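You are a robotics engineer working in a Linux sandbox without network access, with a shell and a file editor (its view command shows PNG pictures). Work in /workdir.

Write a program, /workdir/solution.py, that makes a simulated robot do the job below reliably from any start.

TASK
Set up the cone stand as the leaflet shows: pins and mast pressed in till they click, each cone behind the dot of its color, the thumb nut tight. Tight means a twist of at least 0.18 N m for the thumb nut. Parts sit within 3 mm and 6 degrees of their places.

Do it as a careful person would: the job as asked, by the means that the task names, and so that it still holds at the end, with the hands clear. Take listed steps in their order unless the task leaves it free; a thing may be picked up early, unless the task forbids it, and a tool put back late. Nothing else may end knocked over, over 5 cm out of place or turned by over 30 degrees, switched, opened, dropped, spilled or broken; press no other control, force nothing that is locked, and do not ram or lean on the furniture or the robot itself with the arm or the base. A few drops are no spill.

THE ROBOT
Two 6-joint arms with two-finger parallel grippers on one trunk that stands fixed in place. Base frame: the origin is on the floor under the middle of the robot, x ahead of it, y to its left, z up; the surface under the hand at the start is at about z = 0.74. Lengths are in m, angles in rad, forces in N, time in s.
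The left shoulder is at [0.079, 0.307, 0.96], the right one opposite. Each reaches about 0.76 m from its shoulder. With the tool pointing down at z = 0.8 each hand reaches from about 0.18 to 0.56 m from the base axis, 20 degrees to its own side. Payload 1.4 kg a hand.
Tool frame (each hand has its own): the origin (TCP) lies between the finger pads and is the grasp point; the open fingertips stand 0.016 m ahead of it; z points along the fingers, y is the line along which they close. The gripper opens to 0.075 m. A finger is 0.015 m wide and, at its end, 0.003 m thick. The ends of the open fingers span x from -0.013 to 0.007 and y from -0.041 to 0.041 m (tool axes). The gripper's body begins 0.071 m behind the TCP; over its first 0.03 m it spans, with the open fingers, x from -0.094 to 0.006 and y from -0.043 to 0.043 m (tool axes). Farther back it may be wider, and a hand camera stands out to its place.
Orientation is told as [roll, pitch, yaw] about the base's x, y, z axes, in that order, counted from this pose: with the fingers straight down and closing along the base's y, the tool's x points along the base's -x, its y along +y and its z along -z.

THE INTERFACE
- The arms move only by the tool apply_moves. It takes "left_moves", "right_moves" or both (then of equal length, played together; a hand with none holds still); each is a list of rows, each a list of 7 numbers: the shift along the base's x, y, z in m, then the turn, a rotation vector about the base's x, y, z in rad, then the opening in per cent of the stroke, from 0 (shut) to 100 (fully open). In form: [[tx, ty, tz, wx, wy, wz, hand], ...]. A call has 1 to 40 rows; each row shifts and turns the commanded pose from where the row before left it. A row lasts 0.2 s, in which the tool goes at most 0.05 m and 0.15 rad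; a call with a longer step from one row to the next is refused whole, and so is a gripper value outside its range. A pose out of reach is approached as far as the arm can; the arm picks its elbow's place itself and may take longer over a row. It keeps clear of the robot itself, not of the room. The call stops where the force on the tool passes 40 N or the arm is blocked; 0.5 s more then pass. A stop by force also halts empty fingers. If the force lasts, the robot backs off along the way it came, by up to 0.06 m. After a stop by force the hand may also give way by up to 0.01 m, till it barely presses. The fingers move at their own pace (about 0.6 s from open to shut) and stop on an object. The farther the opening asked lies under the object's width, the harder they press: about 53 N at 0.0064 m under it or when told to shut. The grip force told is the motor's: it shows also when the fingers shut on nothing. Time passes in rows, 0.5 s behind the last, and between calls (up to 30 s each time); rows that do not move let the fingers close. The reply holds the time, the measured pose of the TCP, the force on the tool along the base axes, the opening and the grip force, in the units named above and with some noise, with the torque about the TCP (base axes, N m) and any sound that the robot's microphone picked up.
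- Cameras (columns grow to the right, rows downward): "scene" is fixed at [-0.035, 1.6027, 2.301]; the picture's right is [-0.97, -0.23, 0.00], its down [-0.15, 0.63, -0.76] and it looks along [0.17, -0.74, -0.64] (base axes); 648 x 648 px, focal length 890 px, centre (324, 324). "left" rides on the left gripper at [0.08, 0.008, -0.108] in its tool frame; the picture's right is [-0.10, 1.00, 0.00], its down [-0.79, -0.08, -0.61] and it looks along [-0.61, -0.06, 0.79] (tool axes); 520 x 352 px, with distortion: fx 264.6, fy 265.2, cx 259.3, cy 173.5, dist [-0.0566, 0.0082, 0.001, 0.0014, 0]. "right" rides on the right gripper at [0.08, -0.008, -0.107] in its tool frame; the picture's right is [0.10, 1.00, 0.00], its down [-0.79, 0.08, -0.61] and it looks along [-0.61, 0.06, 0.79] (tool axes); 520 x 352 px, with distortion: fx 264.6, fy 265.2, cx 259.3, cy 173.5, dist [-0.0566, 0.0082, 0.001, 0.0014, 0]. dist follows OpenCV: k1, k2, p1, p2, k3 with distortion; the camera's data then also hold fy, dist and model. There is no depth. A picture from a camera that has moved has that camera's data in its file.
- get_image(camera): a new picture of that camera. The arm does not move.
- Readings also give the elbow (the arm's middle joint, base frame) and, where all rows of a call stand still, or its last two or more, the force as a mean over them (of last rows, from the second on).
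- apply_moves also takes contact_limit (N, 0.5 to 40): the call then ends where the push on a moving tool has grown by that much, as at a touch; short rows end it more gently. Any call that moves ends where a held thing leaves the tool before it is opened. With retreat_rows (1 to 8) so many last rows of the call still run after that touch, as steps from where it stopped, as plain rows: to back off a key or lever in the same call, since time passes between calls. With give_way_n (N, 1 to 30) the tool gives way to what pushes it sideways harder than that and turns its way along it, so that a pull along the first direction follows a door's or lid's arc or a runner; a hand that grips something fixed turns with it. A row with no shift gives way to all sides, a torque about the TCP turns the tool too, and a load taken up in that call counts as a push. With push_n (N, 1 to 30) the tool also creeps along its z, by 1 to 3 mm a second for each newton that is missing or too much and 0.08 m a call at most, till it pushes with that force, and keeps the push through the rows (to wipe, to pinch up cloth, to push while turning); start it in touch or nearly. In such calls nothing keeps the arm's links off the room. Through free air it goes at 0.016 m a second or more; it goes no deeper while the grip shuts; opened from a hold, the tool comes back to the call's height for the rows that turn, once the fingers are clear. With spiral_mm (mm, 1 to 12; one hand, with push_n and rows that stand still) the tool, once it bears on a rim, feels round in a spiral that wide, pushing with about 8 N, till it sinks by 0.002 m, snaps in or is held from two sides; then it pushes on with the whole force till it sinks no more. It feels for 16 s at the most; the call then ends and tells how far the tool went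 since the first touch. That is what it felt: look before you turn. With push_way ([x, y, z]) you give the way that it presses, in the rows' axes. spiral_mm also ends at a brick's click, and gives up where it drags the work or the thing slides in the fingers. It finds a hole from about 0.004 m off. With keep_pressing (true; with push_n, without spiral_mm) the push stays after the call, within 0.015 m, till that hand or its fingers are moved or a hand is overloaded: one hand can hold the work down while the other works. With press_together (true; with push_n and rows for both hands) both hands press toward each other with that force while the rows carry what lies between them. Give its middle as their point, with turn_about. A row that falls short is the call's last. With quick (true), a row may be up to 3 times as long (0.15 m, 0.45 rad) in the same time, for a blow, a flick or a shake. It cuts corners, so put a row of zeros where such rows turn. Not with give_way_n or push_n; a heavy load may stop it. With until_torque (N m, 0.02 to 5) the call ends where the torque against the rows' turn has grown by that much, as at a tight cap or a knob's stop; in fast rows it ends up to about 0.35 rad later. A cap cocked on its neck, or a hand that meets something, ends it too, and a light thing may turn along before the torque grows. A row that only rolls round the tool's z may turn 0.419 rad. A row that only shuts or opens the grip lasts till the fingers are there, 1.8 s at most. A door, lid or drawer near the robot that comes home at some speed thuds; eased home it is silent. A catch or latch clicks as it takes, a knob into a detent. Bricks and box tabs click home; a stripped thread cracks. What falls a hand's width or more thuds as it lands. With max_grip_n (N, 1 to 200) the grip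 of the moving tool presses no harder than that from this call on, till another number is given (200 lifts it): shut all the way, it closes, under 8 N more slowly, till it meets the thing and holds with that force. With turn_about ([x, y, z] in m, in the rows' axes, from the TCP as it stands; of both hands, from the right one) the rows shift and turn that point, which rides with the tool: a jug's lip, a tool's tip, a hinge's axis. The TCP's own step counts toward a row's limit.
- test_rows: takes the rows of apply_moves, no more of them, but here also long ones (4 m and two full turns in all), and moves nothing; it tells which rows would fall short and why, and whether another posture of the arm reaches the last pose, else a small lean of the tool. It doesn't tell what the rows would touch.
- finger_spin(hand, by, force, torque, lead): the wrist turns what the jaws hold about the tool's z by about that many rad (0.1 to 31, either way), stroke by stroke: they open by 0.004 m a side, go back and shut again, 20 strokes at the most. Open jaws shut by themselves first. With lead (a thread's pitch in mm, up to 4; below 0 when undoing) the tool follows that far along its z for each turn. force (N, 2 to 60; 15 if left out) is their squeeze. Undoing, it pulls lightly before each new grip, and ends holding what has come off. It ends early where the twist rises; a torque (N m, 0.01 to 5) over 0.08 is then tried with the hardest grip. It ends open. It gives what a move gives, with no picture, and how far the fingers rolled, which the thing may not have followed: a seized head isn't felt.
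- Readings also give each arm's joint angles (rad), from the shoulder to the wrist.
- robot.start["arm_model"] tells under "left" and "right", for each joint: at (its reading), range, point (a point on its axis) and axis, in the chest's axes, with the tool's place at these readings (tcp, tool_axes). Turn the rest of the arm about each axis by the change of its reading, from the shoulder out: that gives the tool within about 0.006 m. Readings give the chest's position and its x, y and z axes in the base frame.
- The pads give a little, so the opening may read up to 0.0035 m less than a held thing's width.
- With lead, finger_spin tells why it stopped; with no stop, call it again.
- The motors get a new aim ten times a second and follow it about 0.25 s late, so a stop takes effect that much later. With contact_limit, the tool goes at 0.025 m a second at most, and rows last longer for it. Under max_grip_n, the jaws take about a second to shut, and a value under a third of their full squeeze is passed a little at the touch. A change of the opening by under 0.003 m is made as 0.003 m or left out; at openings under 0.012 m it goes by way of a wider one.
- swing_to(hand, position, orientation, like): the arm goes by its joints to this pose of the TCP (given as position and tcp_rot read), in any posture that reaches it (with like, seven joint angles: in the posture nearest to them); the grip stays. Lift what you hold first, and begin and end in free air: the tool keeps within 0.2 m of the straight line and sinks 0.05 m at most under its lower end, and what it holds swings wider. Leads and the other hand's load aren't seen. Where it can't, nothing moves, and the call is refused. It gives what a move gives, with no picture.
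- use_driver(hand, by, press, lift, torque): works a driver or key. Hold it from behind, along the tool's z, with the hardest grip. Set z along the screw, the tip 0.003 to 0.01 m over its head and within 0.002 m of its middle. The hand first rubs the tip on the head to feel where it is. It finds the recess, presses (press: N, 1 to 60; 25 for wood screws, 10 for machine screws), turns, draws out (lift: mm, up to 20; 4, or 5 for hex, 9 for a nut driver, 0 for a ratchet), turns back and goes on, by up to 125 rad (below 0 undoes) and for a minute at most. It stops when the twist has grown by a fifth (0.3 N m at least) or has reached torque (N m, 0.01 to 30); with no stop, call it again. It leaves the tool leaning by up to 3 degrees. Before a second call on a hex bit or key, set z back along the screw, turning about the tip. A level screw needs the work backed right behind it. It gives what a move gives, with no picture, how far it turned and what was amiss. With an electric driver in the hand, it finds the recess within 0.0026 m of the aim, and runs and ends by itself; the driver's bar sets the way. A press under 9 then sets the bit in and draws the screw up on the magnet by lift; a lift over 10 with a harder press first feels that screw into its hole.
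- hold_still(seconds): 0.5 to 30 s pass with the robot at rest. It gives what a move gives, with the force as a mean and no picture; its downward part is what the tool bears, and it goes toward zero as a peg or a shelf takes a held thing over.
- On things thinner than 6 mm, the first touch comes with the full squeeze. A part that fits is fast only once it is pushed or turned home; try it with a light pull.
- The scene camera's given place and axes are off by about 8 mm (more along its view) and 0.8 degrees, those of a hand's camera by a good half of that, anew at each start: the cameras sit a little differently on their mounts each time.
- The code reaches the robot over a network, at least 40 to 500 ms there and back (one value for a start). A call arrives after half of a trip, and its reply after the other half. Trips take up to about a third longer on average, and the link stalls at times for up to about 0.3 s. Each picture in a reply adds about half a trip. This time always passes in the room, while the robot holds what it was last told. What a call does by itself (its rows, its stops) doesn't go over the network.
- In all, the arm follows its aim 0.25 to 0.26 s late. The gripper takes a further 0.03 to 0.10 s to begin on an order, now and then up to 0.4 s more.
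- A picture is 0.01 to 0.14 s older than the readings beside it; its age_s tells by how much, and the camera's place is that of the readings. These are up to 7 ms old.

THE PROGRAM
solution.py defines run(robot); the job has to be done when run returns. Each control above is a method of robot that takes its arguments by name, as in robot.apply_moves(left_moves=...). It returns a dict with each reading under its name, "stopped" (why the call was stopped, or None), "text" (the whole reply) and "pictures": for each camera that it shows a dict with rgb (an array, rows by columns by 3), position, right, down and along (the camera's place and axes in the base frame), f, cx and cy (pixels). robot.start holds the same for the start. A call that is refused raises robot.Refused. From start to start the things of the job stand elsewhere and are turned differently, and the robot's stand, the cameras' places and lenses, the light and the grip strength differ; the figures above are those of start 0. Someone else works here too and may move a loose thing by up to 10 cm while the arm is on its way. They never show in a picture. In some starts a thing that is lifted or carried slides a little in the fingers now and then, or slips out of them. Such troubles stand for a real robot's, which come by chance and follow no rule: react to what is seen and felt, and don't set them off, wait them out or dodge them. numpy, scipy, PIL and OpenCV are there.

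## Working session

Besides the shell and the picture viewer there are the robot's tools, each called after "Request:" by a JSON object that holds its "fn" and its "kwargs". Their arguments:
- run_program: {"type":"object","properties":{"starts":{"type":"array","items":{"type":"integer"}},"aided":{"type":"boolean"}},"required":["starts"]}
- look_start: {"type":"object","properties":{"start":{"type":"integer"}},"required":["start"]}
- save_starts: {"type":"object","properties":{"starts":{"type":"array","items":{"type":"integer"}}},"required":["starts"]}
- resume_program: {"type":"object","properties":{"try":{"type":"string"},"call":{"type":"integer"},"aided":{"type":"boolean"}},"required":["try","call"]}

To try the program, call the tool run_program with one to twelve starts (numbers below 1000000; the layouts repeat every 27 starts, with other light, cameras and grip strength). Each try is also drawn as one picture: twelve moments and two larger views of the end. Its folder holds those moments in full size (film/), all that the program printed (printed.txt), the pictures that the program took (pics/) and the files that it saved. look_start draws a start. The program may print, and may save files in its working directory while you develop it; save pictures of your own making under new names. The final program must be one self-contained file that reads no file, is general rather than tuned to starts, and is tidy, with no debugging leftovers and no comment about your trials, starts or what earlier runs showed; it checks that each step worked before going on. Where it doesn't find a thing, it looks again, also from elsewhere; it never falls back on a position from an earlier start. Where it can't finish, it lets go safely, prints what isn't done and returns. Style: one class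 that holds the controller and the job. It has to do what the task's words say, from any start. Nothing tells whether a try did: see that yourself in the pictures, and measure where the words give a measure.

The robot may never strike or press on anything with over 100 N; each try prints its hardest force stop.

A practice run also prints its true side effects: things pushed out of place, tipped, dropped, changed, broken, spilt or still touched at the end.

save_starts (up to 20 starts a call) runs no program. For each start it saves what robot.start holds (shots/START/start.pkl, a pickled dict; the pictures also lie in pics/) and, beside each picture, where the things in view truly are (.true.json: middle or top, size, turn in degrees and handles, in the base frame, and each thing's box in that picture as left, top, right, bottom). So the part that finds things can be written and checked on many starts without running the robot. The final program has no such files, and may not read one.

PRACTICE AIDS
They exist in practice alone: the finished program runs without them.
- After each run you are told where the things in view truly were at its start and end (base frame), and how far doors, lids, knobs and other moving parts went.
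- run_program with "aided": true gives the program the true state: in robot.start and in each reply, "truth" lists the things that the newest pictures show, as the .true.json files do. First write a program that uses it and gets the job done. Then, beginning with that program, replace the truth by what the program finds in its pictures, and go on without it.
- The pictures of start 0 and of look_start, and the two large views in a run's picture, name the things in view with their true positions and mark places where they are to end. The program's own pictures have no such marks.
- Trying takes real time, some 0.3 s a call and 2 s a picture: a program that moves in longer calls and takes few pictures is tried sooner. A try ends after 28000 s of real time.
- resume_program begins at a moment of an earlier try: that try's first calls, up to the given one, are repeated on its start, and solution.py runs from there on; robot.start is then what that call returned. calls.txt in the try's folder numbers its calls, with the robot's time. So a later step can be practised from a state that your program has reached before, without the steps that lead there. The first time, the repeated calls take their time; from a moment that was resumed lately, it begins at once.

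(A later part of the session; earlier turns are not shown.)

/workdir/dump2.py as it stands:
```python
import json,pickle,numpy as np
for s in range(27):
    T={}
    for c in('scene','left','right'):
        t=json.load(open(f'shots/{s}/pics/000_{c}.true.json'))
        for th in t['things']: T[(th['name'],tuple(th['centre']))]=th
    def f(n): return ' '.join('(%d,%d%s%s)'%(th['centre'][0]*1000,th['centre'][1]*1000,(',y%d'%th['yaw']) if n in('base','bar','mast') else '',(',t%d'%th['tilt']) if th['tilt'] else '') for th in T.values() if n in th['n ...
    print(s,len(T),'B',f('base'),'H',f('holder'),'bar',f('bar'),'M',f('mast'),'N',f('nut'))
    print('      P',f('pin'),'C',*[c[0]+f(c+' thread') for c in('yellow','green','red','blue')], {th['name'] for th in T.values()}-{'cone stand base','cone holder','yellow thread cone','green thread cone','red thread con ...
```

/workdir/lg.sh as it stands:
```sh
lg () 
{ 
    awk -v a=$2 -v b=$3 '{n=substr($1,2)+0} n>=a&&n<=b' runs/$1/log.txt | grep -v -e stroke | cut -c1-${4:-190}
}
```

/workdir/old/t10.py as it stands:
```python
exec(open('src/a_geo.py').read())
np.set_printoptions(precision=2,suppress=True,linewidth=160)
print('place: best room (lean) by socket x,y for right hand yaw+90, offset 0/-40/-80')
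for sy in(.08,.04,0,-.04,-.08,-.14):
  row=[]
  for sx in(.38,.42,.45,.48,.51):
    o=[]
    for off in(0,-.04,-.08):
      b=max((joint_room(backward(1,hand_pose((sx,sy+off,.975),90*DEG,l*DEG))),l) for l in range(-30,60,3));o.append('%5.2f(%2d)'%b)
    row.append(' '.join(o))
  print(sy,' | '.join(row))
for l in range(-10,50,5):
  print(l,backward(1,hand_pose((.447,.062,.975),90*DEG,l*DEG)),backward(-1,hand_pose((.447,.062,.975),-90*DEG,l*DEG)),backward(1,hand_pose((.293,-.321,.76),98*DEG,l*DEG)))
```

```bash
cd /workdir; for s in 0 1 7 12 13; do echo == $s; grep -E "PULL|drag|  base|GRASP sock" runs/024_start$s/log.txt | cut -c1-150; done; grep -h "stops so far" runs/024_start*/log.txt | cut -c1-260 | awk 'NR%150==1' | head; grep -n "stops so far" -r runs/024_start16/log.txt | head -3 | cut -c1-250;  . lg.sh; lg 024_start16 598 612
```

```text
== 0
[65 t113]   base  [453.1 -86.8 740. ] yaw -0.7 tilt 0.0
[65 t113] PULL [453.1 -86.8 740. ] yaw -0.7 tilt 0.0 -> [405.  -86.8 740. ] yaw -0.7 tilt 0.0
[65 t113] GRASP socket  right az 0 lean 10 follow 1 roll 0 ease 0.98 [496.1 -87.4 761. ] yaw -0.7 tilt 0.0
[75 t130]     drag 6 rest 48.1 moved 8.1 [-39.4   3.2   6.5   0.3  -4.   -0.4] [20.4  7.3  0.2]
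[76 t132]     drag 9 rest 40.0 moved 12.7 [-26.8   2.2   4.9   0.5  -3.3  -0.6] [14.8  3.9  0.3]
[77 t134]     drag 11 rest 27.3 moved 17.6 [-9.3  1.   3.   0.6 -2.  -0.8] [14.3  2.1 -0.6]
[78 t135]     drag 12 rest 9.7 moved 9.5 [-0.  -0.9  0.6  0.6 -0.7 -0.6] [13.9  3.6  0. ]
[83 t142]   base [411.8 -89.1 740. ] yaw -0.6 tilt 0.0
== 1
[65 t124]   base  [ 494.7 -148.   740. ] yaw 2.4 tilt 0.0
[65 t124] PULL [ 494.7 -148.   740. ] yaw 2.4 tilt 0.0 -> [ 405. -148.  740.] yaw 2.4 tilt 0.0
[65 t124] GRASP socket  right az 0 lean 20 follow 1 roll 0 ease 0.98 [ 537.7 -146.3  761. ] yaw 2.4 tilt 0.0
[76 t146]     drag 6 rest 89.7 moved 7.2 [-77.6  -1.5  27.9   0.   -3.7  -0.1] [15.1  2.1 -1.4]
[77 t147]     drag 9 rest 82.5 moved 10.3 [-67.8  -1.4  24.8   0.1  -3.1  -0.2] [14.1  2.3  0.4]
[78 t149]     drag 11 rest 72.2 moved 14.2 [-54.1  -1.2  20.9   0.1  -2.1  -0.4] [15.4  1.7  1. ]
[79 t151] TROUBLE RuntimeError('the right arm was stopped: stopped in row 5 (right hand): the arm was blocked; the commanded pose is now the measured 
[87 t165] PULL [ 450.1 -147.1  740. ] yaw 2.2 tilt 0.0 -> [ 405.  -147.1  740. ] yaw 2.2 tilt 0.0
[87 t165] GRASP socket  right az 0 lean 10 follow 1 roll 0 ease 0.99 [ 493.  -145.4  761. ] yaw 2.2 tilt 0.0
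[99 t185]     drag 6 rest 45.1 moved 4.6 [-39.6  -2.1   7.6   0.3  -4.2   0. ] [16.1  2.4 -0.1]
[100 t186]     drag 9 rest 40.4 moved 12.0 [-27.6  -1.5   6.8   0.2  -3.2  -0.1] [10.4 -0.1 -0.6]
[101 t188]     drag 11 rest 28.5 moved 16.9 [-11.   -1.    3.8   0.2  -2.3  -0.3] [15.8  1.1  0. ]
[102 t190]     drag 12 rest 11.6 moved 11.6 [ 0.6 -1.1  2.7  0.3 -0.8 -0. ] [16.3  1.  -0.2]
[107 t196]   base [ 412.1 -149.4  740. ] yaw 2.2 tilt 0.0
== 7
[65 t121]   base  [ 452.8 -126.2  740. ] yaw 0.9 tilt 0.0
[65 t121] PULL [ 452.8 -126.2  740. ] yaw 0.9 tilt 0.0 -> [ 405.  -126.2  740. ] yaw 0.9 tilt 0.0
[65 t121] GRASP socket  right az 0 lean 10 follow 1 roll 0 ease 0.98 [ 495.8 -125.5  761. ] yaw 0.9 tilt 0.0
[77 t143]     drag 6 rest 47.8 moved 8.3 [-39.    2.5   6.5   0.3  -3.8  -0.7] [15.6  4.4 -0.7]
[78 t145]     drag 9 rest 39.5 moved 12.4 [-26.5   1.1   5.5   0.5  -3.1  -1. ] [10.5  0.3  0.3]
[79 t147]     drag 11 rest 27.0 moved 17.0 [-9.7  0.   2.7  0.6 -2.1 -1.2] [14.6  2.3  0.2]
[80 t148]     drag 12 rest 10.0 moved 11.5 [ 1.6 -1.5  0.9  0.6 -0.1 -1.2] [11.8  2.8  0.6]
[85 t155]   base [ 412.3 -128.3  740. ] yaw 2.3 tilt 0.0
== 12
[65 t120]   base  [494.   -1.3 740. ] yaw 0.9 tilt 0.0
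[85 t146] PULL [494.   -1.3 740. ] yaw 0.9 tilt 0.0 -> [405.   -1.3 740. ] yaw 0.9 tilt 0.0
[85 t146] GRASP socket  left az 0 lean 35 follow 1 roll 0 ease 0.94 [537.   -0.6 761. ] yaw 0.9 tilt 0.0
[95 t158]     drag 6 rest 89.0 moved 12.9 [-62.1  -1.2  43.8   0.1  -2.3   0.4] [18.2 -7.4 -0.2]
[96 t160]     drag 8 rest 76.0 moved 16.3 [-48.7   0.3  34.6   0.3  -1.7   1. ] [17.2 -7.6 -0.6]
[97 t161]     drag 9 rest 59.8 moved 13.0 [-37.6   1.2  27.9   0.1  -1.9   1.1] [15.2 -0.1  0.1]
[98 t163]     drag 11 rest 46.7 moved 16.3 [-24.4   2.   18.3   0.1  -1.2   1. ] [18.5 -2.7  0.2]
[99 t165]     drag 12 rest 30.4 moved 18.6 [-8.6  3.3  8.4 -0.5 -0.9  0.8] [15.6 -0.8 -0.6]
[100 t166]     drag 13 rest 11.9 moved 10.9 [ 0.5  3.1  2.6 -0.2 -0.2  1. ] [15.2  1.3 -0.3]
[105 t173]   base [413.    1.5 740. ] yaw 0.8 tilt 0.0
== 13
[69 t128]   base  [548.5 -32.3 740. ] yaw 1.1 tilt 0.0
[88 t154] PULL [548.5 -32.3 740. ] yaw 1.1 tilt 0.0 -> [405.  -32.3 740. ] yaw 1.1 tilt 0.0
[88 t154] GRASP socket  right az 0 lean 41 follow 1 roll 0 ease 0.95 [591.5 -31.5 761. ] yaw 1.1 tilt 0.0
[100 t174]     drag 6 rest 143.5 moved 14.5 [-96.7  -0.2  85.3  -0.6  -2.3  -0.5] [15.7  4.9 -0.3]
[101 t176]     drag 8 rest 128.9 moved 13.9 [-86.2  -1.   76.1  -0.4  -1.7  -0.5] [20.3  5.5  0.1]
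[102 t178]     drag 9 rest 115.0 moved 16.4 [-72.7  -2.7  66.5  -0.4  -1.3  -0.6] [10.5 -0.5  0.2]
[103 t179]     drag 11 rest 98.6 moved 16.1 [-60.6  -3.2  55.8  -0.2  -1.3  -0.4] [14.4  0.   0.8]
[104 t181]     drag 12 rest 82.4 moved 20.6 [-44.9  -4.   42.4   0.1  -0.6  -0.1] [17.   2.4  0.5]
[105 t183]     drag 12 rest 61.8 moved 19.1 [-30.1  -4.5  30.5   0.2  -0.9  -0.1] [17.2  0.9  0.1]
[106 t184]     drag 13 rest 42.8 moved 21.5 [-13.3  -4.9  17.    0.7  -0.1   0.4] [15.4 -0.5 -0.3]
[107 t186]     drag 14 rest 21.2 moved 18.8 [ 0.9 -4.7  4.6  0.7 -0.2  0.5] [19.   2.9 -0.4]
[112 t194]   base [419.6 -39.7 740. ] yaw -0.6 tilt 0.0
[601 t1125] measure mast [1, 0, 0] [0.87, 0.99] grip [0.9 1.3 1.1 0.1 0.1 0. ]
[601 t1125]     at [0.5 2.3 1. ] ERR [ 0.8  2.  -5. ] tilt 0.2/0
[602 t1128]   press 9 w0.0 aim 0.0 at [-4.3  1.7 -7. ] rot [0.3 0.7 0.4] F [-3.   2.8  4. ]
[603 t1129]   press 15 w0.0 aim -8.0 at [-4.   0.6 -8. ] rot [-0.1  0.4 -0.1] F [ 5.  -3.5 16.3]
[604 t1131]   press 20 w0.0 aim -9.0 at [ -4.7   1.3 -10.5] rot [ 0.4  1.  -0.2] F [-2.   1.7 19.6]
[605 t1132]   press 25 w0.0 aim -11.5 at [ -7.8   4.4 -13.1] rot [0.4 1.1 0. ] F [ 1.6 -0.7 23.4]
[606 t1134]    >> heard: snap
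[606 t1134]   press 30 w0.0 aim -14.1 at [-10.6   4.1 -20.4] rot [ 0.8  1.9 -0.3] F [-3.6  2.4 27.7]
[607 t1136]    >> heard: pop
[607 t1136]   press 0 w0.0 aim -1.0 at [109.8 -65.5 108.6] rot [-10.9 -17.7   0.2] F [-8.1  6.  -6.8]
[608 t1137]    >> heard: thud
[609 t1139]    >> left hand out of reach, approached as far as the arm can: row 3 (row 3: the arm is stretched; short by 0.008 m and 0.017 rad)
[609 t1139] TROUBLE RuntimeError('the left arm was stopped: out of reach') ['fit_next:1906', 'deliver:2054', 'deliver:1686', 'release:1791', 'slide:977', 'follow:968', 'send:917']
[609 t1139] recover
```

```bash
cd /workdir; python3 dump2.py | cut -c1-330; cat t10.py; cat t4.py
```

```text
0 16 B (456,-80,y-90) H (365,287) (308,-70) (366,202) (272,222,t18) bar (304,-442,y95) M (509,270,y-86) N (511,170)
      P (426,324) (430,264) (434,204) (438,145) C y(487,-445) g(391,-284) r(401,-452) b(483,-317) 
1 16 B (493,-142,y-87) H (348,267) (628,99,t11) (447,268) (358,37,t14) bar (370,-453,y-89) M (577,205,y-92) N (568,105)
      P (499,268) (497,208) (494,148) (492,88) C y(570,-498) g(464,-377) r(455,-512) b(546,-377) 
2 16 B (432,64,y-84) H (332,592) (467,538,t12) (286,162) (375,323) bar (275,-132,y-81,t14) M (516,415,y-90) N (511,315)
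      P (436,475) (436,415) (436,355) (436,295) C y(521,-329) g(411,-170) r(401,-305) b(489,-147) 
3 16 B (406,-80,y-90) H (299,412,t11) (378,391,t15) (260,312) (242,-29) bar (328,-249,y-180,t24) M (480,261,y-99) N (474,145)
      P (410,333) (401,273) (392,214) (383,155) C y(440,-485) g(372,-339) r(350,-456) b(461,-333) 
4 16 B (404,60,y-88) H (225,417,t17) (263,11) (210,331,t10) (289,602) bar (293,-321,y98) M (466,415,y-90) N (461,315)
      P (386,475) (386,415) (386,355) (386,295) C y(485,-320) g(394,-166) r(385,-312) b(476,-186) 
5 16 B (417,-26,y-93) H (285,280) (277,204) (218,396,t13) (630,249) bar (238,-242,y-91) M (466,315,y-90) N (451,202)
      P (386,375) (386,315) (386,255) (386,195) C y(436,-424) g(350,-277) r(336,-411) b(462,-247) 
6 16 B (406,20,y-90) H (229,504) (266,53) (253,271) (533,358) bar (213,-387,y101,t32) M (466,365,y-90) N (461,265)
      P (386,425) (386,365) (386,305) (386,245) C y(457,-376) g(361,-222) r(350,-357) b(473,-264) 
7 16 B (456,-130,y-90) H (325,361) (481,420) (303,-203) (293,61) bar (309,-442,y83) M (516,215,y-90) N (501,124)
      P (436,275) (436,215) (436,155) (436,95) C y(482,-488) g(421,-363) r(400,-497) b(514,-339) 
8 16 B (453,20,y-96) H (239,456) (345,546) (595,255) (329,344) bar (327,-308,y110) M (516,365,y-90) N (511,265)
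      P (436,425) (436,365) (436,305) (436,245) C y(550,-351) g(443,-219) r(440,-355) b(534,-183) 
9 16 B (436,-27,y-96) H (313,497) (286,293) (287,88) (686,305) bar (323,-437,y87) M (516,315,y-90) N (524,213)
      P (436,375) (436,315) (436,255) (436,195) C y(529,-417) g(414,-251) r(419,-404) b(513,-284) 
10 16 B (414,6,y-89) H (236,521) (230,77) (281,219) (358,541) bar (234,-98,y106,t3) M (483,358,y-89) N (480,258)
      P (402,416) (403,356) (404,296) (405,236) C y(454,-371) g(348,-215) r(354,-359) b(479,-205) 
11 16 B (385,-30,y-91) H (349,479) (208,267,t10) (242,-5) (324,321) bar (266,-345,y-90) M (466,315,y-90) N (470,224)
      P (386,375) (386,315) (386,255) (386,195) C y(464,-429) g(355,-286) r(351,-405) b(456,-295) 
12 16 B (496,20,y-86) H (518,553) (353,477,t11) (350,81) (592,429) bar (306,-376,y-91) M (576,357,y-89) N (572,257)
      P (495,416) (496,356) (496,296) (497,236) C y(561,-362) g(469,-218) r(461,-353) b(575,-222) 
13 16 B (551,-37,y-90) H (527,444,t12) (360,337,t10) (667,273,t10) (418,-113) bar (359,-323,y89) M (616,305,y-101) N (592,208)
      P (548,379) (537,320) (526,261) (515,202) C y(601,-415) g(511,-270) r(501,-405) b(608,-275) 
14 16 B (557,-89,y-87) H (435,278) (411,58) (491,462) (392,-111) bar (379,-337,y-76,t9) M (616,265,y-90) N (595,170)
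      P (536,325) (536,265) (536,205) (536,145) C y(622,-458) g(526,-326) r(520,-461) b(620,-301) 
15 16 B (567,-76,y-88) H (507,468) (463,241) (743,249) (471,125) bar (433,-500,y78) M (616,265,y-90) N (594,164)
      P (536,325) (536,265) (536,205) (536,145) C y(620,-428) g(545,-318) r(527,-452) b(638,-281) 
16 16 B (430,13,y-90) H (563,183,t11) (358,519) (234,82) (620,406) bar (261,-172,y-90) M (516,365,y-90) N (511,265)
      P (436,425) (436,365) (436,305) (436,245) C y(514,-371) g(435,-220) r(415,-354) b(524,-267) 
17 16 B (488,-86,y-93) H (348,31) (306,195) (416,256) (541,389,t11) bar (339,-229,y82,t3) M (584,266,y-91) N (577,166)
      P (505,327) (504,267) (502,207) (501,147) C y(533,-433) g(442,-298) r(439,-454) b(537,-320) 
18 16 B (500,27,y-90) H (407,518) (348,277) (359,-45) (575,507) bar (388,-213,y-90) M (560,362,y-90) N (555,262)
      P (480,422) (480,362) (480,302) (480,242) C y(558,-357) g(470,-211) r(458,-345) b(550,-252) 
19 16 B (570,-73,y-93) H (452,162) (702,40) (370,-6) (382,-165) bar (378,-454,y-90) M (616,265,y-90) N (611,165)
      P (536,325) (536,265) (536,205) (536,145) C y(559,-440) g(472,-281) r(477,-463) b(563,-308) 
20 16 B (560,-27,y-90) H (358,296,t10) (430,487) (461,180) (380,9) bar (449,-394,y86) M (616,315,y-90) N (602,195)
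      P (536,375) (536,315) (536,255) (536,195) C y(615,-420) g(525,-232) r(516,-403) b(626,-270) 
21 16 B (502,76,y-85) H (340,176) (601,607) (367,-23) (598,507) bar (416,-237,y-179) M (566,415,y-90) N (561,315)
      P (486,475) (486,415) (486,355) (486,295) C y(557,-328) g(474,-179) r(458,-313) b(575,-147) 
22 16 B (392,-76,y-89) H (210,184,t10) (321,310) (333,142) (259,37) bar (222,-339,y-92) M (466,265,y-90) N (461,165)
      P (386,325) (386,265) (386,205) (386,145) C y(487,-449) g(378,-302) r(387,-452) b(477,-329) 
23 16 B (515,15,y-96) H (364,489,t11) (593,417) (409,279) bar (348,-270,y-68) M (566,365,y-90) N (561,265)
      P (486,425) (486,365) (486,305) (486,245) C y(580,-333) g(471,-217) r(465,-352) b(556,-221) {'cone stand thread parts board'}
24 16 B (404,-32,y-95) H (506,459) (259,28) (293,208) (233,-139) bar (286,-346,y-94) M (466,315,y-90) N (469,228)
      P (386,375) (386,315) (386,255) (386,195) C y(465,-429) g(386,-278) r(366,-412) b(479,-309) 
25 16 B (470,-85,y-90) H (367,352) (662,247) (351,31) (331,-170) bar (316,-409,y-83) M (506,273,y-91) N (484,159)
      P (427,335) (426,275) (424,215) (423,155) C y(507,-458) g(401,-324) r(407,-459) b(499,-338) 
26 16 B (416,-29,y-86) H (244,188) (223,291,t14) (276,-98) (266,-9) bar (215,-273,y-84,t15) M (466,330,y-87) N (467,229)
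      P (383,385) (386,325) (390,265) (393,205) C y(438,-412) g(340,-258) r(339,-400) b(447,-243) 
from off import *
# replay the measure() calls of a run with the present code
run=sys.argv[1];L=load(run)['shots'];s=from_cp(f'runs/{run}/cp_01_pin.pkl');s.note=lambda *a:print(*a)
sel=eval(sys.argv[2]) if len(sys.argv)>2 else range(10**4)
s.travel=lambda *a:None;hold={};group=[]
def err(r,part):
    b=[t for t in r['truth'] if 'stand base' in t['name']];bt=shift(*b[0]['centre'][:2],TABLE)@spin((b[0]['yaw']+90)*DEG) if b else s.base.frame
    mid=carry(bt@inverse(s.base.frame)@part.frame,UP*SHAPES[part.kind][-1][-1]*MM/2)
    c=[t for t in r['truth'] if ('cone' if t['name'].endswith('thread cone') else KINDS.get(t['name']))==part.kind]
    t=min(c,key=lambda t:norm(mid-t['centre']));return f"ERR {(mid-t['centre'])*1000} tilt {tilt_of(part.frame)/DEG:.1f}/{t['tilt']}"
for r in L:
    if not r['tag'].startswith('measure') or r['n'] not in sel: group=[];continue
    group.append(r)
    if not any(p['hand']==r['hand'] for p in r['parts']): continue
    at_shot(s,r);h=s.hands[r['hand']=='right'];part=h.load
    part.hold=hold.get(id(part),part.hold)
    it=iter(group)
    def look(hand):
        x=next(it);hand.cream=x['cream'];sh=toshot(s,x,True);return sh
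    s.look=look;w=s.other(h)
    pl=min(s.places(part.kind),key=lambda p:norm(place_frame(p)[:2,3]-(s.tool(h)@part.grip)[:2,3]))
    near=norm(place_frame(pl)[:2,3]-(s.tool(h)@part.grip)[:2,3])<.03
    print(r['n'],end=' ');s.measure(part,pl if near else None,[s.tool(w,x['q']) for x in group[:-1]]);hold[id(part)]=part.hold;group=[]
    print("      ",err(r,part),"hold",place_of(part.hold)*1000,turn_of(part.hold)*57,"grip",place_of(part.grip)*1000,"tool",place_of(s.tool(h))*1000)
from off import *
def seq(s):
    out=[]
    def do(kind):
        o=[]
        while s.places(kind):
            parts=[p for p in s.parts if p.kind==kind and not p.done]
            if not parts: break
            places=s.places(kind)[:len(parts)] if kind!='cone' else s.places(kind)
            plan=s.next_plan(parts,places);p=plan.part
            tag=lambda plan:f'{plan.hand.name[0]}{plan.way.lean/DEG:.0f}'+('r'*(plan.way.roll!=0))+f':{plan.ease*10:.0f}'
            if plan.ease<.2 and hasattr(s,'spare') and p not in moved:
                moved.append(p)
                try: sp=s.spare_plan(p,[q for q in places if q.colour==p.colour]);s.put(p,sp.place.seat);o.append('>'+tag(sp));continue
                except RuntimeError: pass
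            o.append(tag(plan) if plan.ease>0 else 'XX')
            p.parent,p.seat,p.done=plan.place.parent,plan.place.seat,True;s.put(p,place_frame(plan.place))
        out.append(kind[0].upper()+' '+' '.join(o))
    moved=[]
    if hasattr(s,'spare'):
        def take(plan): out.append(f'clear {plan.part.kind} {plan.hand.name[0]}{plan.way.lean/DEG:.0f}:{plan.ease*10:.0f}')
        def deliver(part,place): s.put(part,place.seat);out.append(str((place_of(place.seat)*1000).round()))
        def grasp(plan): out.append(f'pull {plan.part.kind} {plan.hand.name[0]}{plan.way.lean/DEG:.0f}:{plan.ease*10:.0f}');raise StopIteration
        def pull(goal):
            try: ConeStand.pull_base(s,goal)
            except StopIteration: pass
            s.put(s.base,goal);out.append(f'{goal[0,3]:.3f}')
        s.take,s.deliver,s.grasp,s.pull_base=take,deliver,grasp,pull
        try: s.bring_base_near()
        except RuntimeError as e: out.append(str(e))
    for k in ORDER: do(k)
    return ' '.join(out)
if __name__=='__main__':
  for k in eval(sys.argv[1]):
    if os.path.exists(f'v/sv_start{k}.pkl'): s=load_sv(k);s.spare=True
    else: s=true_stand(k)
    t=time.time();x=s.base.frame[0,3]
    print(k,f'{x:.3f},{s.base.frame[1,3]:.2f}',seq(s),f'{time.time()-t:.0f}s',flush=True)
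```

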